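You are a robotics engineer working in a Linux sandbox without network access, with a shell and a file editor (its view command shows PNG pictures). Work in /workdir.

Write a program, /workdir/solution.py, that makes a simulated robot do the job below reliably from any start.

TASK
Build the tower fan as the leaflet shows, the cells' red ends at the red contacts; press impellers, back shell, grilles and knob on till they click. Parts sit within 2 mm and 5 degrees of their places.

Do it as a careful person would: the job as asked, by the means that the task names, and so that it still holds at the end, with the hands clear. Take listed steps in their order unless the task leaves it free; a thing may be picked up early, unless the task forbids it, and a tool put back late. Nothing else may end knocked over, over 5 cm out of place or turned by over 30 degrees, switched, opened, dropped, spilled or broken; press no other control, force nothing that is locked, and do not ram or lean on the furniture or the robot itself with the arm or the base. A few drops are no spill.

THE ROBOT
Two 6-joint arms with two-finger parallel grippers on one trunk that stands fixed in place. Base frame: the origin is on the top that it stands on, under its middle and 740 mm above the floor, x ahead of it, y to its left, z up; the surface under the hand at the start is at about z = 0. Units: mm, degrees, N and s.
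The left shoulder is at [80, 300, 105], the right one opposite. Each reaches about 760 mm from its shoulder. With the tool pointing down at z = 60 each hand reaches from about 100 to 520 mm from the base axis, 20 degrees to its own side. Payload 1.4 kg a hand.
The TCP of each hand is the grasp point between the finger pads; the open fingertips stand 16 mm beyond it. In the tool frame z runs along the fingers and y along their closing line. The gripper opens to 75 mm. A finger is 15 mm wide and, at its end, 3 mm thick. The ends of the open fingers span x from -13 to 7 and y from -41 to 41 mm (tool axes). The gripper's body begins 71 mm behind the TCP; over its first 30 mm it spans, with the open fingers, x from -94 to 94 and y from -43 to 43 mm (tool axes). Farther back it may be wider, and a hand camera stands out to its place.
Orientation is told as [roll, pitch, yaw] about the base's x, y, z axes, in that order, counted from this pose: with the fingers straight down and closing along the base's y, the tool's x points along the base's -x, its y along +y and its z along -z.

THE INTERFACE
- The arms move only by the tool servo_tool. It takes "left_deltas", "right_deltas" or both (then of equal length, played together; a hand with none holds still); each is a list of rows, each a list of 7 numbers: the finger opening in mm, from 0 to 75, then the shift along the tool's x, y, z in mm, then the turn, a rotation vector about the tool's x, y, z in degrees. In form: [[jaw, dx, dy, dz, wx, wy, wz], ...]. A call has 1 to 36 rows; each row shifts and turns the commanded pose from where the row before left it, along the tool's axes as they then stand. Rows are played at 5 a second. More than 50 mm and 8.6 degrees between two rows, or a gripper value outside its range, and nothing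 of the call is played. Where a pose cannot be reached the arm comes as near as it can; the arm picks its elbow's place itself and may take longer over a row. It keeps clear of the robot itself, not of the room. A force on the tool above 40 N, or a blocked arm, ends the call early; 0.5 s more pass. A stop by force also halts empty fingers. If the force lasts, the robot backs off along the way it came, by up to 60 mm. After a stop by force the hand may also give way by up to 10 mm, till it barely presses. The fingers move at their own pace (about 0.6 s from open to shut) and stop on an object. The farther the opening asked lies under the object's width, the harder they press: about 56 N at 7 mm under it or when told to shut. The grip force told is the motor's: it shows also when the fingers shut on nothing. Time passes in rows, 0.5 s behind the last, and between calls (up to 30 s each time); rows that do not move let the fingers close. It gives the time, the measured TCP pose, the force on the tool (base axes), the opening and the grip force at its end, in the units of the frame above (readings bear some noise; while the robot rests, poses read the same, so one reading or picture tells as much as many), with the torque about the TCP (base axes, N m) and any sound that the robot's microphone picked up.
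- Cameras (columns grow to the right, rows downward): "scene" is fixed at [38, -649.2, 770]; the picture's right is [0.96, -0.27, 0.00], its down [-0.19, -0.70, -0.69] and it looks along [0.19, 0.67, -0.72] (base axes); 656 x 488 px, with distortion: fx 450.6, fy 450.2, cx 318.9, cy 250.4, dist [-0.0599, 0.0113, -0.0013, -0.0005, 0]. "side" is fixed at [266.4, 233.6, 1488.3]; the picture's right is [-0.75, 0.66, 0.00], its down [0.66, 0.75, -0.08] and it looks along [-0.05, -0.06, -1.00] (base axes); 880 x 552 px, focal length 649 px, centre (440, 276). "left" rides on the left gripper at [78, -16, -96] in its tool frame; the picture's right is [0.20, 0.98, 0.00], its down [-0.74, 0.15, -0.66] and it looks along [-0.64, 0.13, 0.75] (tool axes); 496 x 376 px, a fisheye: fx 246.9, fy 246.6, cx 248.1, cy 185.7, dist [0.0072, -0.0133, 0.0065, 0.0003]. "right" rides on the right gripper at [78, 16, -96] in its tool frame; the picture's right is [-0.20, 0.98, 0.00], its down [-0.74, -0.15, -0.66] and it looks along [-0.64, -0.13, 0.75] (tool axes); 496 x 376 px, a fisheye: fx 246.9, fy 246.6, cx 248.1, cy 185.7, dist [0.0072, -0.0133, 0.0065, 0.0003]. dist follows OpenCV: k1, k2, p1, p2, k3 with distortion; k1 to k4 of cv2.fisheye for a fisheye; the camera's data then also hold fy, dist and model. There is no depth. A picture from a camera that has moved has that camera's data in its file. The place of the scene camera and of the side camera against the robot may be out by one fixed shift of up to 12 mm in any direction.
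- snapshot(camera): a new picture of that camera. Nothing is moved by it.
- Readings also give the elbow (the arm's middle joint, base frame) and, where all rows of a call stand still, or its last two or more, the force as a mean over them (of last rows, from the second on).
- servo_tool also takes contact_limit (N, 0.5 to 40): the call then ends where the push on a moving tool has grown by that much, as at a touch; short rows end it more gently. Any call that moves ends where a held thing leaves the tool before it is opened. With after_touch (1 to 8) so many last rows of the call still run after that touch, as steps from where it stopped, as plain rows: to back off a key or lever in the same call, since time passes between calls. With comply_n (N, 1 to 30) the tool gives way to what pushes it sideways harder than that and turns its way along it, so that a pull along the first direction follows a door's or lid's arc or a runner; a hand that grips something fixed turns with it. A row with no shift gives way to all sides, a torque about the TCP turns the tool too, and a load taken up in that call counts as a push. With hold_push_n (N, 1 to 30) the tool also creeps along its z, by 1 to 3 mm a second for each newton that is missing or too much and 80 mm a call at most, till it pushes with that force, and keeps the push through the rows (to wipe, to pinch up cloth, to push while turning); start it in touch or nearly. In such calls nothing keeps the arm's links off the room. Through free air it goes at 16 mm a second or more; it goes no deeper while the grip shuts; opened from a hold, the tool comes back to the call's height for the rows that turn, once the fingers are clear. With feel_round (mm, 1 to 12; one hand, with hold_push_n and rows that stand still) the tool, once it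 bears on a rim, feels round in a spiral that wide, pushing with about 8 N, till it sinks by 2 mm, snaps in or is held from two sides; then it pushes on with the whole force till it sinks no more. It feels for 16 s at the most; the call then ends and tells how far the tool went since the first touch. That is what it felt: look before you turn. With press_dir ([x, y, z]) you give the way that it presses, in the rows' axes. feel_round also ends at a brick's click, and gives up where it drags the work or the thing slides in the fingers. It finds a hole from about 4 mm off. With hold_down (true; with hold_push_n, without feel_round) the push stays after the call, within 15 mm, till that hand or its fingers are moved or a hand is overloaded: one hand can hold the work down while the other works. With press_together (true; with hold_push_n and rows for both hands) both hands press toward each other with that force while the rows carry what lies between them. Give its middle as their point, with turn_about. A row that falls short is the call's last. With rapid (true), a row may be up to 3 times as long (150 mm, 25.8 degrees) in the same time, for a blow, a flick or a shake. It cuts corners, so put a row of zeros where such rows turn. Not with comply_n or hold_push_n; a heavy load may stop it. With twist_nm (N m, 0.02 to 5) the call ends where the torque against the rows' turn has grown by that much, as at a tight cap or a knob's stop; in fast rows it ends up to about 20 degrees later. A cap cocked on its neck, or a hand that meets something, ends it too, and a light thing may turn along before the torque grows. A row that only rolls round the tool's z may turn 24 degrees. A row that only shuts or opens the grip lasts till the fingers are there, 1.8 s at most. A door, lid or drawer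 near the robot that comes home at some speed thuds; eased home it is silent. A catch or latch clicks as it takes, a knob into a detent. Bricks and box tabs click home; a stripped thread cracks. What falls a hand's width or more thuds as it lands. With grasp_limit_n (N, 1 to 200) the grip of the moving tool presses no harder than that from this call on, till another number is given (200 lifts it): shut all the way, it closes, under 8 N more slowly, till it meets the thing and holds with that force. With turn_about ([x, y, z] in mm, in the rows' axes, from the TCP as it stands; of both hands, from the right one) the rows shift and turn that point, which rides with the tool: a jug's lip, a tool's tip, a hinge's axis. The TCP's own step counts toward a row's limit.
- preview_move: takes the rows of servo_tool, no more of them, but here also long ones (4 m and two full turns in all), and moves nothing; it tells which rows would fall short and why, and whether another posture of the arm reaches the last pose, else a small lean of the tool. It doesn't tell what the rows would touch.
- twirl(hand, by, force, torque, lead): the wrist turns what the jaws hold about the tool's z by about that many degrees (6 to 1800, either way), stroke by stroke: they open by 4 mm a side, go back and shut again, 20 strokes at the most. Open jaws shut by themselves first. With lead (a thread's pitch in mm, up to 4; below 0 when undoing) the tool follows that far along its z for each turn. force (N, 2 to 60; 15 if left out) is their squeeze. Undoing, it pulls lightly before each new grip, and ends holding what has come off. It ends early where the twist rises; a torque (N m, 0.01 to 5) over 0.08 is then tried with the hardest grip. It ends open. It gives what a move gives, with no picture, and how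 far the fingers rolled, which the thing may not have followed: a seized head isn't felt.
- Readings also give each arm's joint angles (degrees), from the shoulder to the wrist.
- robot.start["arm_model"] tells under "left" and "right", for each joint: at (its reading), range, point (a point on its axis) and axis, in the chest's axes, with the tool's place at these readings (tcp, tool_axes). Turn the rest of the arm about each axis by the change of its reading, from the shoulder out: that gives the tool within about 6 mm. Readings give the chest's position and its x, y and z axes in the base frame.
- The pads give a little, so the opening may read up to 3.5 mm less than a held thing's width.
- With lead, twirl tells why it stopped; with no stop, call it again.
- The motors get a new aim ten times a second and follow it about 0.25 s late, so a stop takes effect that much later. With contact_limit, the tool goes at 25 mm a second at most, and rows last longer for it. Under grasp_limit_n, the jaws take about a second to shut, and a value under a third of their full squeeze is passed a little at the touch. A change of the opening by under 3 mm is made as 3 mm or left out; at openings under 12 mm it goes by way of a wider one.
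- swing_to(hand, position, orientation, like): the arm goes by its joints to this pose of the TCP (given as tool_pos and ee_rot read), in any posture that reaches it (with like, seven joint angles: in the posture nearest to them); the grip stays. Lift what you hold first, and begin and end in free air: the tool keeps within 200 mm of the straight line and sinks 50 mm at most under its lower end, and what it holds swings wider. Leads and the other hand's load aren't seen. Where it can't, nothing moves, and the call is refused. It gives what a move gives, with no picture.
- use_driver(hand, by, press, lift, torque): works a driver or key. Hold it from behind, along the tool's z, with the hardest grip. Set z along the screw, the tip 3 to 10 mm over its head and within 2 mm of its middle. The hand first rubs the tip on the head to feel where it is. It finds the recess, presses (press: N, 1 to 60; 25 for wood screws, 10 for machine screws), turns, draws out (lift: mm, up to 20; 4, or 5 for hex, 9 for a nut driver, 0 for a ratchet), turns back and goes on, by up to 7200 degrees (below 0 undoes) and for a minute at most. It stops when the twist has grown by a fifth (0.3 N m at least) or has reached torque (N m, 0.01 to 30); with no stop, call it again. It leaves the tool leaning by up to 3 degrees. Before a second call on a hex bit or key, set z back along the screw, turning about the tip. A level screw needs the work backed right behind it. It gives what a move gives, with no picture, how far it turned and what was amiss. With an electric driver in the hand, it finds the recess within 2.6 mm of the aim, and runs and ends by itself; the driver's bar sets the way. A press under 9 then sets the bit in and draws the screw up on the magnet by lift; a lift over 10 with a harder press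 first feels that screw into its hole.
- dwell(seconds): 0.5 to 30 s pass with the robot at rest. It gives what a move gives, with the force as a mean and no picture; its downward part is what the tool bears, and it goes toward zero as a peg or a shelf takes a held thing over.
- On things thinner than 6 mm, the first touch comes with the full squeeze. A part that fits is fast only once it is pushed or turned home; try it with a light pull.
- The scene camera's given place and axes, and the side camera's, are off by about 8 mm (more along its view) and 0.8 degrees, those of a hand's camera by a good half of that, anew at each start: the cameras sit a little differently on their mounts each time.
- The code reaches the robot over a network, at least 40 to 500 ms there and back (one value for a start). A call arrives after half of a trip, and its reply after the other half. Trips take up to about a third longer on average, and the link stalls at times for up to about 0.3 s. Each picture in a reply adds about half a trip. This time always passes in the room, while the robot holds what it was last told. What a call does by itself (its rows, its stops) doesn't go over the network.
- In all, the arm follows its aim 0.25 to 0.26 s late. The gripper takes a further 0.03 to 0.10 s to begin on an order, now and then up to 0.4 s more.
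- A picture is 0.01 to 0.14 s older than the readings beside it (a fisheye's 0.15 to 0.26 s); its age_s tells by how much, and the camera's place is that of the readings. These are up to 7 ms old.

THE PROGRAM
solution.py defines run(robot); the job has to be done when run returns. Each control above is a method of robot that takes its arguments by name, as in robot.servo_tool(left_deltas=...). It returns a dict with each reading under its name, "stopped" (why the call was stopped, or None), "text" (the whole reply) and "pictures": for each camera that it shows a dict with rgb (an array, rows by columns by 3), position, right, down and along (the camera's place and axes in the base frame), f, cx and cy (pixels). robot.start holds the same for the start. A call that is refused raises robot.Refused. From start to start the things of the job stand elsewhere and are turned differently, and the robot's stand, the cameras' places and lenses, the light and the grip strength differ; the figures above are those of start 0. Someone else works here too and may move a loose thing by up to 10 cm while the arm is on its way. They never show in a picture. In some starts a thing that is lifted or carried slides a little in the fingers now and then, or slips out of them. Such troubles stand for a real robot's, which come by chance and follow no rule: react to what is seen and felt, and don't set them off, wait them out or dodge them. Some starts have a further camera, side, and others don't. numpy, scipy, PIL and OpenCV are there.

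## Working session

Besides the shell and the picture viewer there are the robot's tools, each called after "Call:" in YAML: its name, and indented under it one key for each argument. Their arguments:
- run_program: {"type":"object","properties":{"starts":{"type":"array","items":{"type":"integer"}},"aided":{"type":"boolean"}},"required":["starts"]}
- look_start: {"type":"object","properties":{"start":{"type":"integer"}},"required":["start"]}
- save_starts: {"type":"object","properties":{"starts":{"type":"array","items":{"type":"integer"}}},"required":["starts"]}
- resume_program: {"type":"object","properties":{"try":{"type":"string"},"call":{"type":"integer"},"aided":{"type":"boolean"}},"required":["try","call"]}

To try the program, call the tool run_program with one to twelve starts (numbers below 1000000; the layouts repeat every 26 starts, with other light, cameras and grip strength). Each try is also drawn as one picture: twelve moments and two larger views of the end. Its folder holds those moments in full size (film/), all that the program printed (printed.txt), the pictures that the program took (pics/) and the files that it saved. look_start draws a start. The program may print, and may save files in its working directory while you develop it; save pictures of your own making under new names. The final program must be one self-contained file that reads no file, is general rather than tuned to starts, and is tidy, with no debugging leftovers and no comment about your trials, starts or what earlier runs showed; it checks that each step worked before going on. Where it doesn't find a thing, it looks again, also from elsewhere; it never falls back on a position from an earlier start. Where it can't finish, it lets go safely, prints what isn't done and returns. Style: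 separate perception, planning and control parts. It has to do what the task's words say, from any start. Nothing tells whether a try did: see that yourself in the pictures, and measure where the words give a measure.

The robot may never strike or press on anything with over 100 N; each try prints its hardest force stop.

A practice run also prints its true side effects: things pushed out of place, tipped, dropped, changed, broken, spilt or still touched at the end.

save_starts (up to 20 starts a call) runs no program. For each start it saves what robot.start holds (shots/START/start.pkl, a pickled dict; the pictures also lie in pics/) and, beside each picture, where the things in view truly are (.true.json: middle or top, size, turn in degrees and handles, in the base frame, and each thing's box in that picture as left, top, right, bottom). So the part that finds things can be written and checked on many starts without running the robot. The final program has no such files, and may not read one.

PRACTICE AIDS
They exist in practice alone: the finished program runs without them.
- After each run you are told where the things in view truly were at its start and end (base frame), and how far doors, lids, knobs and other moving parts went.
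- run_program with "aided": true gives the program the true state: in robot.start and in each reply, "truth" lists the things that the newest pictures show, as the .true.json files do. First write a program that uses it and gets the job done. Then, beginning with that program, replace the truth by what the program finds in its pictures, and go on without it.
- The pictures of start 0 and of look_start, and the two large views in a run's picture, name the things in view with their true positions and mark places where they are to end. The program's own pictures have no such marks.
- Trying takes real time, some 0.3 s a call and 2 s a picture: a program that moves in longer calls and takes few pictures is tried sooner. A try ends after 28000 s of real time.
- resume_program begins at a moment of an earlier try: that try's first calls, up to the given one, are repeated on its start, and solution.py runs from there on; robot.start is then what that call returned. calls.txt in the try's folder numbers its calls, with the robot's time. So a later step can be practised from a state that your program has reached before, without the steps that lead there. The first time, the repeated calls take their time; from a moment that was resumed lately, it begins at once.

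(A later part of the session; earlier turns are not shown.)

```bash
cd /workdir && cat ex.py && cat summ.sh
```

```text
# dev: logging wrappers
from dev import *
import fan,os,io,traceback
cv2.setNumThreads(0)
LIMIT=[3000]; LOG=[]; CALLS=[]; TAG=['']; ROB=[None]
class Spy:
    def __init__(s,robot): s.r=robot; s.start=robot.start; s.Refused=robot.Refused; s.n=0; s.last=robot.start; s.truth=robot.start.get('truth',[]); ROB[0]=s
    def __getattr__(s,name):
        f=getattr(s.r,name)
        def g(**k):
            if s.last.get('t',0)>s.start.get('t',0)+LIMIT[0]: raise SystemError('cutoff')
            try: r=f(**k)
            except s.Refused as e: note('  REFUSED',name,str(e)[:200]); raise
            s.n+=1
            if name=='preview_move':
                if any('fall short' in q for q in r): note('  PREVIEW',s.n,TAG[0],r['text'][:260].replace('\n',' '))
                return r
            if 't' in r and name!='preview_move': s.last=r
            if r.get('truth'): s.truth=r['truth']
            if r.get('stopped') or any('reach' in q for q in r): note('  STOP',s.n,name,{a:b for a,b in r.items() if a=='t' or not(a.startswith(('left_','right_','chest')) or a in('pictures','truth','text'))})
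            if r.get('heard'): note('    heard',r['heard'],s.n)
            CALLS.append(dict(n=s.n,name=name,tag=TAG[0],rows=len(k.get('left_deltas') or k.get('right_deltas') or []),reply={a:b for a,b in r.items() if a not in('pictures','truth','text')})); return r
        return g
def snapshot(self):
    s=self.robot.snapshot(camera=self.hand); data=s['pictures'][self.hand]
    v=View(Picture(data,self.width),self.rig,self.q,self.way)
    LOG.append(dict(h=self.hand,tag=TAG[0],pic={k:x for k,x in data.items() if k!='rgb'},jaw=self.width,q=self.q,way=self.way,truth=self.robot.truth,t=self.reply['t'],n=self.robot.n,load=self.load and (self.load.part.kind.name,self.load.gripped.copy(),self.load.held.copy()))); return v
Arm.snapshot=snapshot
_send=Arm.send
def send(self,aims,jaw=None,**k):
    try: _send(self,aims,jaw,**k)
    finally: CALLS[-1].update(h=self.hand,aim=aims[-1],q=self.q,way=self.way,bias=self.bias.copy(),tool=self.tool)
Arm.send=send
F=[None]
def fmt(x):
    if isinstance(x,(float,np.floating)): return '%.2f'%x
    if isinstance(x,np.ndarray): return '['+' '.join('%.1f'%v for v in x.ravel())+']'
    return x
def note(*a):
    if F[0] is None: F[0]=open('notes.txt','w')
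    print(*map(fmt,a),file=F[0],flush=True)
fan.print=lambda *a: note('PRINT',*a)
def save(B,**k): pickle.dump(dict(log=LOG,calls=CALLS,rigs={a.hand:a.rig for a in B.arms},shell=B.world.shell,built=[(p.kind.name,p.pose) for p in B.world.built],**k),open('log.pkl','wb'))
def truth_near(kind,p):
    c=[t for t in ROB[0].truth if kind.name in t['name']]
    return min(c,key=lambda t:norm(np.array(t['centre'][:2])-p[:2])) if c else None
def tfmt(t,T): return t and f"{fmt(apply(inv(T),t['centre']))} z{t['foot_top_z']} tilt {t['tilt']} yaw {t['yaw']}"
class Pk(pickle.Pickler):
    def persistent_id(s,o):
        if isinstance(o,Spy): return 'robot'
        if isinstance(o,Kind): return o.name
class Up(pickle.Unpickler):
    def persistent_load(s,i): return s.robot if i=='robot' else {k.name:k for k in KIT}[i]
def checkpoint(B):
    robot=ROB[0]; B.arms[0].relax(); V=B.world.views; B.world.views=[[v for v in V if v.rig is r][-1] for r in B.rigs]
    with open('ck_%d_%.2f.pkl'%(robot.n,robot.last['t']),'wb') as f: Pk(f).dump((B.__dict__,robot.n,robot.last['left_tool_pos'],robot.last['right_tool_pos']))
    B.world.views=V
def restore(B):
    robot=ROB[0]
    if robot.start.get('t',1)==0: return False
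    for f in sorted(glob.glob('/workdir/runs/*/ck_*_%.2f.pkl'%robot.start['t']),reverse=True):
        u=Up(open(f,'rb')); u.robot=robot; d,n,p,p2=u.load()
        if norm(np.subtract(p,robot.start['left_tool_pos']))+norm(np.subtract(p2,robot.start['right_tool_pos']))<1: B.__dict__.update(d); robot.n=n; note('restored',f); return True
    raise Exception('no checkpoint %s'%robot.start['t'])
def wrap_(cls,name,after=None,before=None):
    f=getattr(cls,name)
    def g(self,*a,**k):
        n=ROB[0].n; old=TAG[0]; TAG[0]=name
        try:
            pre=before and before(self,*a,**k); r=f(self,*a,**k)
        finally: TAG[0]=old
        if after: after(self,r,ROB[0].n-n,pre,*a,**k)
        return r
    setattr(cls,name,g)
def force(arm): return np.array(arm.reply[arm.hand+'_ft_force'])
_survey=Workplace.survey
def survey(B):
    if not restore(B):
        _survey(B); W=B.world
        note('SURVEY',ROB[0].last['t'],twist_of(W.shell),'n',ROB[0].n,{k.name:len(W.of_kind(k))-n for k,n in KIT.items() if len(W.of_kind(k))!=n},'cpu %.0f'%time.process_time())
Workplace.survey=survey
_plan=fan.plan_next
def plan_(W,rigs,kind):
    p=_plan(W,rigs,kind)
    if p: note(kind.name.upper(),'LR'[p.take.rig.side<0],p.part.pose[:3,3],'->','seat' if p.seated else 'table',p.frame[:2,3],'yaw',p.take.yaw,p.put.yaw,'lean',p.take.lean,'roll',p.take.roll,p.take.shift if any(p.take.shift) else '','ease %.0f'%p.ease,'ck',ROB[0].n,'t %.0f'%ROB[0].last['t'])
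    return p
fan.plan_next=plan_
STOPAT=[None]
def _adv(B,k):
    if STOPAT[0] and k.name in STOPAT[0]: raise SystemError('cutoff')
    checkpoint(B)
wrap_(Builder,'advance',before=_adv)
wrap_(Workplace,'search',lambda B,r,n,p,k: n and note('SEARCH',k.name,n,'calls'))
wrap_(Builder,'aim_at',lambda B,r,n,p,v,part,g,pl,d: note('  seen',r[0][:3,3],'truth',tfmt(truth_near(part.kind,r[0][:3,3]),levelled(r[0],0))))
wrap_(Arm,'lower',lambda a,r,n,p,T,s: note('  lower',n,(a.tool-T)[:3,3],force(a)))
wrap_(Arm,'settle',lambda a,r,n,p,T: note('  settle',n,twist_of(inv(T)@a.tool)))
wrap_(Arm,'trim',lambda a,r,n,p,h,f,sp,s: note('   trim',n,p,a.miss(h,f,sp)),lambda a,h,f,sp,s: a.miss(h,f,sp))
wrap_(Arm,'press',lambda a,r,n,p,f: note('   press',f,'dz',(a.tool@a.load.held)[2,3]-p,force(a)),lambda a,f:(a.tool@a.load.held)[2,3])
LAST={}
def keep(name):
    f=getattr(fan,name)
    def g(*a,**k): LAST[name]=f(*a,**k); return LAST[name]
    setattr(fan,name,g)
for nm in('fit_outline','fit_held','fit_assembly'): keep(nm)
wrap_(Builder,'sight_load',lambda B,r,n,p,a,v: note('   load',ROB[0].n,'w',a.width,LAST['fit_held'].support,LAST['fit_held'].shown,twist_of(inv(a.load.gripped)@a.load.held)))
wrap_(Builder,'sight_assembly',lambda B,r,n,p,a,v: note('   asm',LAST['fit_assembly'].support,LAST['fit_assembly'].matched,twist_of(inv(B.world.shell)@v.camera@LAST['fit_assembly'].seen_at),'' if r else 'UNSEEN'))
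wrap_(Builder,'sink',lambda B,r,n,p,a,T,*x: note('  sink',n,'h',r,p,twist_of(inv(T@a.load.held)@a.tool@a.load.held),force(a)),lambda B,a,T,*x: ((a.tool-T)@a.load.held)[2,3])
for nm in('press_home','take','put_down','insert','line_up','hover','check_seated','recover','let_go'): wrap_(Builder,nm)
_sits=fan.sits
def sits_(view,shell,part,built):
    r=_sits(view,shell,part,built); f=LAST['fit_outline']
    note('  DONE' if r else '  ASKEW',f.support,f.shown,twist_of(inv(shell@part.pose)@view.camera@f.seen_at),tfmt(truth_near(part.kind,(shell@part.pose)[:3,3]),BB[0].world.shell@part.pose)); return r
fan.sits=sits_
_init=Builder.__init__; BB=[None]
def init(B,robot): _init(B,robot); BB[0]=B
Builder.__init__=init
wrap_(Workplace,'look_further',lambda B,r,n,p: note('  further',n,[k.name for k in KIT if B.world.lacks(k)]))
_clear=Builder.clear
def clear(B,arm):
    try: _clear(B,arm)
    except Trouble as t: note('PRINT clear:',str(t)); raise
Builder.clear=clear
wrap_(Arm,'grips',lambda a,r,n,p,w: r or note('PRINT no grip',w,[c['reply'].get(a.hand+'_grip_width') for c in CALLS[-3:]]))
def dev_run(robot):
    try: fan.run(Spy(robot))
    except Exception: note(traceback.format_exc()); print('crash')
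    finally: note('END t',ROB[0].last['t'],'calls',ROB[0].n,'pics',len(LOG),'cpu %.0f'%time.process_time()); save(BB[0])
#!/bin/bash
for d in $(ls -d runs/$1_start* | sort -t t -k3 -n); do echo "== ${d#*start}"; grep -v "STOP [0-9]* swing_to" $d/notes.txt | grep -E "^(SURVEY|PRINT|SEARCH|END|Trace|  STOP|  PREVIEW|  REFUSED|[A-Za-z]*Error)" | sed 's/PRINT Trying again://; s/^SURVEY [0-9.]* \[.*\]/SURVEY/' | cut -c1-${2:-170} | uniq -c | sed 's/^ *1 //; s/^ *//' ; done
```

```bash
cd /workdir && cat src/a_head.py src/m_arm.py
```

```text
"""Builds the tower fan with two arms, by sight from the hand cameras.

Units are mm, degrees and N. Poses are 4x4 matrices. A small change of pose is a
"twist": a shift followed by a rotation vector.
"""
import contextlib
import functools
import itertools
import math
from dataclasses import dataclass, replace
from typing import Callable

import cv2
import numpy as np

RAD = math.pi / 180
SIDES = {'left': 1, 'right': -1}


class Impasse(Exception):
    """The job can't go on."""


class Trouble(Impasse):
    """A step that did not work."""


class Displaced(Trouble):
    """A thing is not where it was."""


# ======================================================================= geometry

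def rot(vector):
    return cv2.Rodrigues(np.array(vector, float) * RAD)[0]


def rotvec(matrix):
    sine = np.array([matrix[2, 1] - matrix[1, 2], matrix[0, 2] - matrix[2, 0], matrix[1, 0] - matrix[0, 1]]) / 2
    if matrix[0, 0] + matrix[1, 1] + matrix[2, 2] < 2.99:
        return cv2.Rodrigues(np.ascontiguousarray(matrix[:3, :3]))[0].ravel() / RAD
    return sine / np.sinc(math.asin(norm(sine)) / math.pi) / RAD


def pose(shift=(0, 0, 0), turn=(0, 0, 0)):
    out = np.eye(4)
    out[:3, :3] = rot(turn)
    out[:3, 3] = shift
    return out


def moved(frame, twist):
    return frame @ pose(twist[:3], twist[3:])


def twist_of(frame):
    return np.concatenate([frame[:3, 3], rotvec(frame)])


def inv(frame):
    out = np.eye(4)
    out[:3, :3] = frame[:3, :3].T
    out[:3, 3] = -frame[:3, 3] @ frame[:3, :3]
    return out


def apply(frame, points):
    return np.asarray(points, float) @ frame[:3, :3].T + frame[:3, 3]


def adjoint(frame):
    """Turns a twist given in the frame into one given in its parent."""
    x, y, z = frame[:3, 3] * RAD
    out = np.zeros((6, 6))
    out[:3, :3] = out[3:, 3:] = frame[:3, :3]
    out[:3, 3:] = np.array([[0, -z, y], [z, 0, -x], [-y, x, 0]]) @ frame[:3, :3]
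    return out


def norm(vectors):
    return np.sqrt((np.asarray(vectors) ** 2).sum(-1))


def yaw_of(frame):
    return math.atan2(frame[1, 0], frame[0, 0]) / RAD


def tilt_of(frame):
    return math.acos(min(1.0, max(-1.0, frame[2, 2]))) / RAD


def flat(x, y, z=0.0, yaw=0.0):
    return pose((x, y, z), (0, 0, yaw))


def wrap(angle, period=360.0):
    return (angle + period / 2) % period - period / 2


# ================================================================ control: one arm

STIFFNESS = np.array([80, 80, 80, 10, 10, 10]) * RAD    # N m for a degree
SHOULDER_ALONE = np.eye(6)[1]


class Arm:
    """Moves one arm by its joints, allowing for their offsets, play and friction."""

    def __init__(self, robot, hand):
        self.robot, self.hand, self.side = robot, hand, SIDES[hand]
        self.reply = robot.start
        self.aim = read_tool(robot.start, hand)
        self.q = read_joints(robot.start, hand)
        self.rig = Rig(self.side, self.q)
        self.way = np.zeros(6)
        self.bias, self.drag = np.array([0, -0.1, -0.12, -0.05, 0, 0]), np.array([0.36, 0.78, 0.93, 0.74, 0.7, 0.6])
        self.jaw = 75.0
        self.load = None
        self.clicked = False

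    @property
    def angles(self):
        return self.rig.angles(self.q, self.way)

    @property
    def tool(self):
        return self.rig.tool(self.angles)

    @property
    def width(self):
        return self.reply[self.hand + '_grip_width']

    def friction(self, q):
        """How far each joint trails its aim. The shoulder does so the more, the farther it leans out."""
        return self.drag + SHOULDER_ALONE * 0.82 * max(-0.3, math.sin(q[1] * RAD))

    def snapshot(self):
        picture = Picture(self.robot.snapshot(camera=self.hand)['pictures'][self.hand], self.width)
        return View(picture, self.rig, self.q, self.way)

    def look(self):
        view = self.snapshot()
        hide_hand(view.picture, self.rig.mount)
        return view

    def rows_to(self, aims):
        """A row for each aim, which are joint readings, and more rows where one would be too long."""
        rows, tool, last = [], self.aim, inverse(self.side, self.aim)
        for aim in aims:
            step = twist_of(inv(tool) @ forward(self.side, aim))
            count = 1 + int(max(norm(step[:3]) / 45, norm(step[3:]) / 8))
            for part in range(1, count + 1):
                before, tool = tool, forward(self.side, last + (aim - last) * part / count)
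                rows.append([self.jaw] + twist_of(inv(before) @ tool).round(5).tolist())
            last = aim
        return rows

    def send(self, aims, jaw=None):
        self.jaw = self.jaw if jaw is None else float(np.clip(jaw, 0, 75))
        rows = self.rows_to(aims)
        for first in range(0, len(rows), 36):
            self.reply = self.robot.servo_tool(**{self.hand + '_deltas': rows[first:first + 36]})
            self.clicked |= any(sound in str(self.reply.get('heard')) for sound in ('snap', 'click'))
            cause = self.reply['stopped'] or next((key for key in self.reply if 'out of reach' in key), None)
            if cause:
                self.aim = read_tool(self.reply, self.hand)
                self.aim_here()
                raise Trouble(f'the {self.hand} arm was stopped: {cause}')
        self.aim = forward(self.side, aims[-1])
        self.take_readings(aims)

    def aim_here(self):
        """Where the arm is aimed isn't told, and drifts from the sum of its rows. A swing to where it stands settles it."""
        here, hand = self.reply, self.hand
        with contextlib.suppress(self.robot.Refused):
            self.reply = self.robot.swing_to(hand=hand, position=list(here[hand + '_tool_pos']),
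                                             orientation=list(here[hand + '_ee_rot']), like=list(here[hand + '_joint angles']))
            self.aim = read_tool(here, hand)
        self.take_readings([])

    def take_readings(self, aims):
        """Reads the joints, and works out from the aims on the way which way each of them last turned."""
        q, turns, before = read_joints(self.reply, self.hand), [], self.q
        for aim in aims:
            band = self.friction(aim) + 0.3
            turns.append(np.clip(before, aim - self.bias - band, aim - self.bias + band) - before)
            before = before + turns[-1]
        for turn in turns + [np.where(abs(before - self.q) > 0.3, 0, q - before)]:
            self.way = np.clip(self.way + np.where(abs(turn) > 0.06, turn, 0) / 0.15, -1, 1)
        self.q = q

    def aims_for(self, path):
        """Aims that lead the links through the angles of a path. Joints that need not turn are left at rest."""
        aims, last, way, lead = [], self.angles, self.way, np.zeros(6)
        for angles in path:
            turns = abs(angles - last) > 0.12
            way = np.where(turns, np.sign(angles - last), way)
            last, lead = np.where(turns, angles, last), np.where(turns, way * self.friction(angles), lead)
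            aims.append(np.where(lead != 0, angles - self.rig.offset + self.rig.play * way + lead, self.q) + self.bias)
        return aims

    def reaches(self, path):
        """Whether the robot would let the arm go all along a path of link angles."""
        aims = self.aims_for(path)[::-math.ceil(len(path) / 36)][::-1]
        tools = [self.aim] + [forward(self.side, aim) for aim in aims]
        rows = [[self.jaw] + twist_of(inv(before) @ tool).round(5).tolist() for before, tool in itertools.pairwise(tools)]
        return not any('fall short' in key for key in self.robot.preview_move(**{self.hand + '_deltas': rows}))

    def follow(self, path, jaw=None, rest=1, free=True, force=0.0):
        """Moves along a path of link angles, and bears down with a force. In free air it learns from where it ends."""
        start, aims = self.angles, [aim + self.bearing_down(force) for aim in self.aims_for(path)]
        self.send(aims + aims[-1:] * rest, jaw)
        if free and rest:
            run = path[-1] - (path[-3] if len(path) > 2 else start)
            miss = (abs(run) > 0.5) * np.clip(path[-1] - self.angles, -0.5, 0.5)
            self.bias = np.clip(self.bias + 0.12 * miss, -0.6, 0.6)
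            self.drag = np.clip(self.drag + 0.05 * miss * np.sign(run), 0.2, 1.3)

    def go_straight(self, tool, step=12, free=True, force=0.0):
        path = straight(self.rig, self.tool, tool, step)
        if len(path) > 2 and not self.reaches(path):
            raise Trouble(f'the robot is in the way of its {self.hand} arm')
        self.follow(path, free=free, force=force)

    def rise(self, height):
        self.go_straight(raised(self.tool, height), 8, False)

    def relax(self):
        self.send([self.q + self.bias])

    def grip(self, jaw):
        self.relax()
        self.send([inverse(self.side, self.aim)], jaw)

    def grips(self, width):
        """Shuts the fingers, and tells whether they hold a thing of a width. If not, opens them again."""
        opening = self.jaw
        self.grip(0)
        holding = abs(self.width - width) < 3.5
        if not holding:
            self.grip(opening)
        return holding

    def lower(self, tool, slack):
        """Comes straight down to a pose, and tries again till its height is right within slack."""
        allowance = np.zeros(3)
        for _ in range(7):
            self.go_straight(pose(allowance) @ tool, 5, False)
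            miss = (self.tool - tool)[:3, 3]
            if abs(miss[2]) < slack and norm(miss[:2]) < 3.5:
                return
            if miss[2] > 0 and self.reply[self.hand + '_ft_force'][2] > 9:
                raise Trouble(f'the {self.hand} hand has come down on something')
            allowance = np.clip(allowance - 0.35 * miss, -3, 3)
            self.go_straight(raised(tool, 9), 5)
        raise Trouble(f'the {self.hand} hand does not get down to its place')

    def sinking(self):
        """The joints' turns that lower the tool by a millimetre."""
        return np.linalg.solve(jacobian(self.side, self.angles, self.tool[:3, 3]), [0, 0, -1, 0, 0, 0])

    def settle(self, tool):
        """Comes closely to a pose near by. Each joint backs off first, since it can't make a very small step."""
        goal = reach(self.rig, tool, 1.0)
        if goal is None:
            raise Trouble(f'the {self.hand} arm does not reach its place')
        back = 4 * self.sinking()
        back = np.where(abs(back) > 0.1, np.sign(back), np.where(self.way < 0, -1, 1)) * np.maximum(abs(back), 0.9)
        for _ in range(5):
            miss = twist_of(inv(tool) @ self.tool)
            if norm(miss[:2]) < 2.2 and abs(miss[2]) < 2 and norm(miss[3:]) < 1:
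                return
            self.follow([goal - back] * 2 + [goal - back / 2, goal])

    def dipped(self, held, depth):
        """The links' angles when the shoulder alone has lowered a frame that is held in the tool by a depth."""
        slope = jacobian(self.side, self.angles, (self.tool @ held)[:3, 3])[2, 1]
        return self.angles - SHOULDER_ALONE * depth / slope

    def poised(self, held, tool, height):
        """The pose near by from which the shoulder alone lowers a held frame by a height to a pose of the tool."""
        return self.rig.tool(self.dipped(held, -height)) @ inv(self.tool) @ tool

    def miss(self, held, frame, span):
        """By how much a held frame would miss another if the shoulder lowered it: x, y, and the turn at span mm."""
        at = self.rig.tool(self.dipped(held, (self.tool @ held - frame)[2, 3])) @ held
        return np.array([*(frame - at)[:2, 3], wrap(yaw_of(frame) - yaw_of(at)) * RAD * span])

    def trim(self, held, frame, span, slack):
        """Turns the wrist, in several tries, till a held frame would miss another by less than slack."""
        allowance, resting = np.zeros(6), (self.q + self.bias)[:3]
        for _ in range(10):
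            miss = self.miss(held, frame, span)
            miss[2] *= abs(miss[2]) > 0.7 * slack
            slope = jacobian(self.side, self.angles, (self.tool @ held)[:3, 3])[[0, 1, 5], 3:]
            slope[2] *= RAD * max(span, 1)
            turn = np.linalg.solve(slope, miss)
            turn = np.append(np.zeros(3), turn * (abs(turn) * norm(slope.T) > 0.7 * slack))
            if not slack < norm(miss) < 9 or not turn.any():
                return
            goal = self.angles + turn
            first, last = self.aims_for([goal - np.sign(turn) * np.where(abs(turn) < 0.5, 0.9, 0.2), goal])
            first[:3] = last[:3] = resting
            self.send([first] * 2 + [last + allowance * (turn != 0)] * 2)
            allowance += 0.25 * (turn != 0) * (goal - self.angles)

    def bearing_down(self, force):
        """How far beyond the joints their aims must lie for the hand, or what it holds, to press down with a force."""
        at = (self.tool @ self.load.held if self.load else self.tool)[:3, 3]
        return -force * jacobian(self.side, self.angles, at)[2] / RAD / 1000 / STIFFNESS

    def press(self, force):
        lead = np.sign(self.sinking()) * (abs(self.sinking()) > 0.02) * self.friction(self.q) / 2
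        self.send([self.q + self.bias + lead + self.bearing_down(force)] * 3)
```

```bash
cd /workdir && cat src/n_job.py
```

```text
# ================================================= control: moving and looking about

SCAN = np.array([[10, 7, 95, 72, 60, 95], [-14, 8, 84, 74, 79, 85], [20, 8, 92, 75, 90, 20], [-4, 10, 90, 84, 106, -32],
                 [14, -12, 125, 83, 138, -80], [29, -13, 127, 74, 136, -103]], float)


class Workplace:
    """Both arms, and what they know of the room."""

    def __init__(self, robot):
        self.world = World()
        self.arms = [Arm(robot, hand) for hand in SIDES]
        self.rigs = [arm.rig for arm in self.arms]
        self.parked = set()

    def arm_of(self, rig):
        return self.arms[self.rigs.index(rig)]

    @contextlib.contextmanager
    def minding(self, rig, tool):
        """Remembers a pose of the tool if the step that goes there doesn't work."""
        try:
            yield
        except Trouble as trouble:
            self.world.mishaps.append((rig, tool, 0.3 if isinstance(trouble, Displaced) else 1.0))
            raise

    def cross(self, arm, goal, jaw, rest):
        arm.aim_here()
        hand = hand_balls(arm.side, round(max(jaw or 0, arm.width)))
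        if arm.load:
            hand = np.vstack([hand, load_balls(arm.load.part.kind, arm.load.held)])
        paths = [] if goal is None else routes(Space(self.world, arm.rig), arm.angles, goal, hand, 3 if arm.load else 5.5)
        path = next(filter(arm.reaches, itertools.islice(paths, 5)), None)
        if path is None:
            raise Trouble(f'the {arm.hand} arm has no way to its place')
        arm.follow(path, jaw, rest)

    def park(self, arm):
        if arm not in self.parked:
            self.cross(arm, arm.rig.angles(parking(self.world, arm.side)[0], 0), None, 0)
            self.parked.add(arm)

    def travel(self, arm, goal, jaw=None):
        """Takes an arm to link angles, with the other arm out of its way."""
        for other in self.arms:
            if other is not arm:
                self.park(other)
        self.parked.discard(arm)
        self.cross(arm, goal, jaw, 2)

    def survey(self):
        """Looks over the table with both hands, finds the parts, and calibrates the arms on them."""
        world = self.world
        for arm in self.arms:
            arm.aim_here()
        for turn in (0, 8, 16):
            if world.shell is None:
                for arm in self.arms:
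                    self.scan(arm, SCAN - (turn, turn / 2, 0, 0, 0, 0))
                world.shell = find_shell(world.views, front_outline, SHELL_TOP)
        if world.shell is None:
            raise Impasse('the front shell is not to be seen')
        world.draw_map()
        self.calibrate_on_shell(True)
        self.calibrate_on_shell(False)
        for arm in self.arms:
            world.views += self.views_of_shell(arm)
        sightings = self.calibrate_on_shell(False)
        for _ in range(2):
            world.start_over()
            for view in world.views:
                world.take_stock(view)
            calibrate_on_parts(world, self.rigs, sightings)
        world.draw_map()
        for _ in range(6):
            if any(world.lacks(kind) for kind in KIT):
                self.look_further()

    def scan(self, arm, postures):
        """Looks round from high up, and sees from the fingers, open and shut, how the camera sits on the hand."""
        views = []
        for count, goal in enumerate(postures):
            path = [lifted(arm.rig, angles, 125) for angles in between(arm.angles, goal, 6)]
            arm.follow(path + [goal], 0 if count % 2 else 75, rest=2)
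            views.append(arm.snapshot())
        arm.rig.learn_mount([view.picture for view in views[:5]])
        for view in views:
            hide_hand(view.picture, arm.rig.mount)
        self.world.views += views

    def views_of_shell(self, arm):
        views = []
        for goal in shell_views(self.world, arm.rig):
            with contextlib.suppress(Trouble):
                self.travel(arm, goal, 0)
                views.append(arm.look())
        return views

    def calibrate_on_shell(self, widely):
        world = self.world
        sightings = [(view, 'shell', fit) for view in world.views
                     for fit in [sight_front_shell(view, world.shell, widely)] if fit]
        places = {'shell': world.shell}
        calibrate(self.rigs, places, sightings, 5)
        world.shell = places['shell']
        return sightings

    def look_further(self):
        """Looks where parts are likeliest to lie unseen."""
        rig, goal = best_view(self.world, self.rigs)
        with contextlib.suppress(Trouble), self.minding(rig, rig.tool(goal)):
            self.travel(self.arm_of(rig), goal, 0)
            view = self.arm_of(rig).look()
            self.world.seek_back_shell([view])
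            self.world.take_stock(view)

    def search(self, kind):
        """Looks from place to place till a loose part of a kind is known."""
        for _ in range(30):
            if self.world.of_kind(kind):
                return
            self.look_further()
        raise Impasse(f'no {kind.name} is to be seen')


# ================================================================== control: the job

NUDGES = [(0, 0), (0, 0), (1.2, 0), (-1.2, 0), (0, 1), (0, -1), (2.4, 0), (-2.4, 0)]
CRADLE_LIFTS = (2.0, 3.3)                               # a cell in its cradle is taken higher, over the slot's walls
POISE = 4.5                                             # a part is lined up this far over an entry
SEATED = 2.6                                            # a part that is no higher over its seat has gone in


@dataclass
class Load:
    """A held part, with its pose in the tool's frame as it was gripped and as it was last seen."""
    part: Part
    grasp: Grasp
    gripped: np.ndarray
    held: np.ndarray


class Builder(Workplace):
    """Takes the parts one by one and builds them in."""

    def __init__(self, robot):
        super().__init__(robot)
        self.shell = None                               # the front shell's pose as the working arm last saw it
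        self.misfits = []                               # the kind of each part that did not go in

    def build(self):
        self.survey()
        for kind, count in KIT.items():
            for _ in range(7 + 5 * count):
                if free_seats(self.world, kind) and self.misfits.count(kind) < 4:
                    self.search(kind)
                    try:
                        self.advance(kind)
                    except Trouble as trouble:
                        print(f'Trying again: {trouble}.')
                        self.recover()
            if free_seats(self.world, kind):
                raise Impasse(f'a {kind.name} could not be built in')

    def advance(self, kind):
        """Builds in a part of a kind, or moves it to where it can be taken for that."""
        plan = plan_next(self.world, self.rigs, kind)
        if plan is None:
            for part in self.world.of_kind(kind):
                self.world.lose(part, part.pose)
            raise Trouble(f'no arm can take a {kind.name} where it seems to lie')
        rig, arm = plan.take.rig, self.arm_of(plan.take.rig)
        with self.minding(rig, plan.take.tool(grasp_frame(kind, plan.part.pose))):
            self.take(arm, plan.part, plan.take)
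        with self.minding(rig, plan.put.tool(self.world.shell @ plan.frame if plan.seated else plan.frame)):
            if plan.seated:
                self.insert(arm, plan)
                self.check_seated(arm, plan)
            else:
                self.put_down(arm, plan.put, plan.frame)

    def recover(self):
        """Gets the hands free and clear after a step that did not work."""
        for arm in self.arms:
            for _ in range(4):
                with contextlib.suppress(Trouble):
                    self.clear(arm)
                    break
            else:
                raise Impasse(f'the {arm.hand} hand does not get clear')

    def clear(self, arm):
        if arm.load and arm.width < arm.load.grasp.width - 7:
            self.world.lose(arm.load.part, levelled(arm.tool, 0))
            arm.load = None
        if arm not in self.parked and arm.tool[2, 3] < 115:
            arm.rise(min(55, 120 - arm.tool[2, 3]))
        if arm.load:
            self.put_down(arm, arm.load.grasp, grasp_frame(arm.load.part.kind, arm.load.part.pose))

    def finish(self):
        for arm in self.arms:
            with contextlib.suppress(Trouble):
                self.clear(arm)
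            with contextlib.suppress(Trouble):
                self.park(arm)

    # ------------------------------------------------------------ on the table

    def take(self, arm, part, grasp):
        """Grasps a part that lies on the table, and lifts it."""
        kind, planned = part.kind, grasp_frame(part.kind, part.pose)
        self.travel(arm, stance(arm.rig, raised(grasp.tool(planned), HOVER)), grasp.opening)
        view = arm.look()
        self.world.take_stock(view)
        seen, tool = self.aim_at(view, part, grasp, planned, 18)
        fresh = rated_on_table(Space(self.world, arm.rig, part), grasp, grasp_frame(kind, part.pose))
        if fresh is None or fresh.ease < min(grasp.ease - 10, EASY):
            raise Displaced(f'there is less room round the {kind.name} than it seemed')
        arm.go_straight(raised(tool, APPROACH), 15)
        seen, tool = self.aim_at(arm.look(), part, grasp, planned, 4)
        for lift in CRADLE_LIFTS if part.pose[2, 3] > 0 else (0,):
            arm.lower(raised(tool, lift), 1.1 if kind is CELL else 2)
            held = inv(arm.tool) @ seen @ grasp.rolled
            held[1, 3] = 0
            if arm.grips(grasp.width):
                break
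            arm.rise(10)
        else:
            raise Trouble(f'the fingers do not shut on the {kind.name}')
        arm.load = Load(part, grasp, held, held)
        self.world.loose.remove(part)
        arm.rise(25)
        self.sight_load(arm, arm.look())

    def aim_at(self, view, part, grasp, planned, doubt):
        """A loose part's pose as a view shows it, and the tool's pose on it."""
        seen = locate(view, part, doubt) if part in self.world.loose else None
        if seen is None:
            self.world.lose(part, part.pose)
            raise Displaced(f'the {part.kind.name} is not where it was')
        part.pose = levelled(seen, lying_height(part.kind, seen))
        frame = grasp_frame(part.kind, seen)
        shift = twist_of(inv(planned) @ frame)
        if norm(shift[:2]) > 20 or abs(shift[5]) > 10:
            raise Displaced(f'the {part.kind.name} has moved')
        return seen, grasp.tool(frame)

    def put_down(self, arm, grasp, frame):
        """Puts the held part down at a frame on the table."""
        load = arm.load
        self.travel(arm, stance(arm.rig, raised(grasp.placing(load.held, frame), 35)))
        self.sight_load(arm, arm.look())
        tool = grasp.placing(load.held, frame)
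        arm.go_straight(raised(tool, 7), 10)
        self.sink(arm, tool, -1.5)
        load.part.pose = levelled(arm.tool @ load.held @ inv(grasp.rolled), frame[2, 3])
        self.world.loose.append(load.part)
        self.let_go(arm, grasp.opening)

    def sink(self, arm, tool, low, entry=math.inf):
        """Lowers the held part in light steps toward a pose of the tool, till it is that low over it or stops.

        Down to the height entry only the shoulder turns, which keeps the part best in line. Gives the height.
        """
        held, stalls = arm.load.held, 0
        height = ((arm.tool - tool) @ held)[2, 3]
        while height > low and stalls < 3:
            if height > entry - 1.5 > 0:
                arm.follow([arm.dipped(held, max(4, height - entry + 2.5))], rest=2, free=False, force=2.5 * stalls)
            else:
                arm.go_straight(raised(tool, height - 4), 2.5, False, 2.5 * stalls)
            height, before = ((arm.tool - tool) @ held)[2, 3], height
            stalls = stalls + 1 if before - height < 1 else 0
        return height

    def let_go(self, arm, jaw):
        kind = arm.load.part.kind
        arm.grip(jaw)
        arm.load = None
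        arm.rise(max(40, max(top for *_, top in kind.bodies) - HANDLING[kind].height + 15))

    def sight_load(self, arm, view):
        """Updates the pose of the held part, which may have slid in the fingers, from a view."""
        load, kind = arm.load, arm.load.part.kind
        if arm.width < load.grasp.width - 7:
            raise Displaced(f'the {kind.name} has slipped out')
        load.held = arm.rig.mount @ fit_held(view.picture, kind, arm.rig.mount, load.gripped).seen_at

    # ------------------------------------------------------------ in the shell

    def insert(self, arm, plan):
        """Lowers the held part into its seat and presses it home. Where it catches, it tries a little aside."""
        kind, how = plan.part.kind, HANDLING[plan.part.kind]
        self.shell = self.world.shell
        self.travel(arm, stance(arm.rig, raised(self.seating(arm, plan), how.clear + 12)))
        self.sight_both(arm)
        slide = inv(arm.load.gripped) @ arm.load.held
        if slide[2, 3] < -4.5 or tilt_of(slide) > 4:
            raise Displaced(f'the {kind.name} has slid in the fingers')
        tool = raised(self.over_entry(arm, plan, how.entries[0]), how.clear - how.entries[0] - POISE)
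        arm.go_straight(tool, 5)
        arm.settle(tool)
        arm.clicked = False
        for entry in how.entries:
            if not any(self.lead_in(arm, plan, entry, nudge) for nudge in NUDGES):
                self.misfits.append(kind)
                raise Trouble(f'the {kind.name} does not go in')

    def seating(self, arm, plan, nudge=(0, 0)):
        """The tool's pose that brings the held part to its seat, moved by a nudge."""
        return plan.put.placing(arm.load.held, self.shell @ flat(*nudge) @ plan.frame)

    def over_entry(self, arm, plan, entry, nudge=(0, 0)):
        """The tool's pose a little over an entry, so tilted that the shoulder brings the part level to its last one."""
        last = HANDLING[plan.part.kind].entries[-1]
        return arm.poised(arm.load.held, raised(self.seating(arm, plan, nudge), last), entry - last + POISE)

    def sight_assembly(self, arm, view):
        """Updates the front shell's pose from a view. Tells whether that shows it."""
        world, hidden, covered = self.world, view.picture.hidden, False
        if arm.load:
            hidden = hiding(view.picture, arm.load.part.kind, inv(arm.rig.mount) @ arm.load.held)
            covered = arm.load.part.kind is BACK
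        fit = fit_assembly(view, world.shell, world.built, hidden, covered)
        if fit.matched < 20 or fit.support < (0.45 if covered else 0.6):
            return False
        self.shell = view.camera @ fit.seen_at
        world.shell = moved(world.shell, twist_of(inv(world.shell) @ self.shell) * (0.2, 0.2, 0, 0, 0, 0.2))
        return True

    def sight_both(self, arm):
        view = arm.look()
        self.sight_load(arm, view)
        self.sight_assembly(arm, view)

    def lead_in(self, arm, plan, entry, nudge):
        """Brings the held part down past an entry and, if that is its last, home. Tells whether that worked."""
        how = HANDLING[plan.part.kind]
        self.line_up(arm, plan, entry, nudge)
        tool = self.seating(arm, plan, nudge)
        if entry == how.entries[-1]:
            height = self.sink(arm, tool, 1, entry)
            worked = (height < SEATED + how.clicks or arm.clicked) and self.press_home(arm, plan)
        else:
            height = self.sink(arm, tool, entry - 2, entry)
            worked = height < entry - 2
        if not worked:
            arm.go_straight(raised(tool, max(entry + 8.5, height + 5)), 6, False)
            arm.aim_here()
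        return worked

    def line_up(self, arm, plan, entry, nudge):
        """Brings the held part closely over an entry, moved by a nudge."""
        kind, how = plan.part.kind, HANDLING[plan.part.kind]
        span = max(math.hypot(x, y) + radius for x, y, radius, _ in kind.bodies) if how.across else 0
        for _ in range(4):
            self.hover(arm, self.over_entry(arm, plan, entry, nudge))
            self.sight_both(arm)
            held = arm.load.held @ flat(0, 0, how.mouth)
            frame = raised(self.seating(arm, plan, nudge), entry) @ held
            if norm(arm.miss(held, frame, span)) < how.slack:
                return
            arm.trim(held, frame, span, 0.75 * how.slack)

    def hover(self, arm, tool):
        """Comes down to a pose of the tool, unless the hand is near it."""
        off = (arm.tool - tool) @ arm.load.held[:, 3]
        astray = norm(off[:2]) > 6 or norm(rotvec(inv(tool) @ arm.tool)[:2]) > 1.5
        if off[2] < (2.5 if astray else -2.5):
            arm.go_straight(raised(tool, 4), 6, False)
        if astray or abs(off[2]) > 2.5:
            arm.go_straight(tool, 6)

    def press_home(self, arm, plan):
        """Presses the held part down; one that clicks, harder and harder till it does. Tells whether it is home."""
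        clicks = HANDLING[plan.part.kind].clicks
        for force in (14, 18, 22, 26, 30, 33) if clicks else (5,):
            if not arm.clicked:
                arm.press(force)
        arm.relax()
        self.sight_both(arm)
        return arm.clicked if clicks else ((arm.tool - self.seating(arm, plan)) @ arm.load.held)[2, 3] < SEATED

    def check_seated(self, arm, plan):
        """Lets go of a part that has gone in, and looks whether it sits in its place. If not, grips it again."""
        kind, how, world, load, tool = plan.part.kind, HANDLING[plan.part.kind], self.world, arm.load, arm.tool
        part = Part(kind, plan.frame if how.across else flat(*plan.frame[:3, 3], yaw_of(inv(self.shell) @ tool @ load.held)))
        world.built.append(part)
        self.let_go(arm, arm.width + how.release)
        for rise in (0, 15, 15):
            if rise:
                arm.rise(rise)
            view = arm.look()
            shell_seen = self.sight_assembly(arm, view)
            if shell_seen and sits(view, self.shell, part, world.built):
                return
        if not shell_seen:
            raise Impasse('the front shell has left its place')
        if how.clicks or not self.grip_again(arm, load, tool):
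            raise Impasse(f'the {kind.name} does not sit in its place')
        world.built.remove(part)
        self.misfits.append(kind)
        raise Trouble(f'the {kind.name} sat askew')

    def grip_again(self, arm, load, tool):
        """Goes back to a pose of the tool where a part was let go. Tells whether the hand holds it again."""
        with contextlib.suppress(Trouble):
            arm.go_straight(raised(tool, APPROACH), 15)
            arm.lower(tool, 2.5)
            if arm.grips(load.grasp.width):
                arm.load = load
        return arm.load is load


def run(robot):
    builder = Builder(robot)
    try:
        builder.build()
        print('The fan is built.')
    except Impasse as impasse:
        left = ', '.join(kind.name for kind in KIT if free_seats(builder.world, kind))
        print(f'Not done, as {impasse}. Still to be built in: {left or "nothing"}.')
    builder.finish()
```

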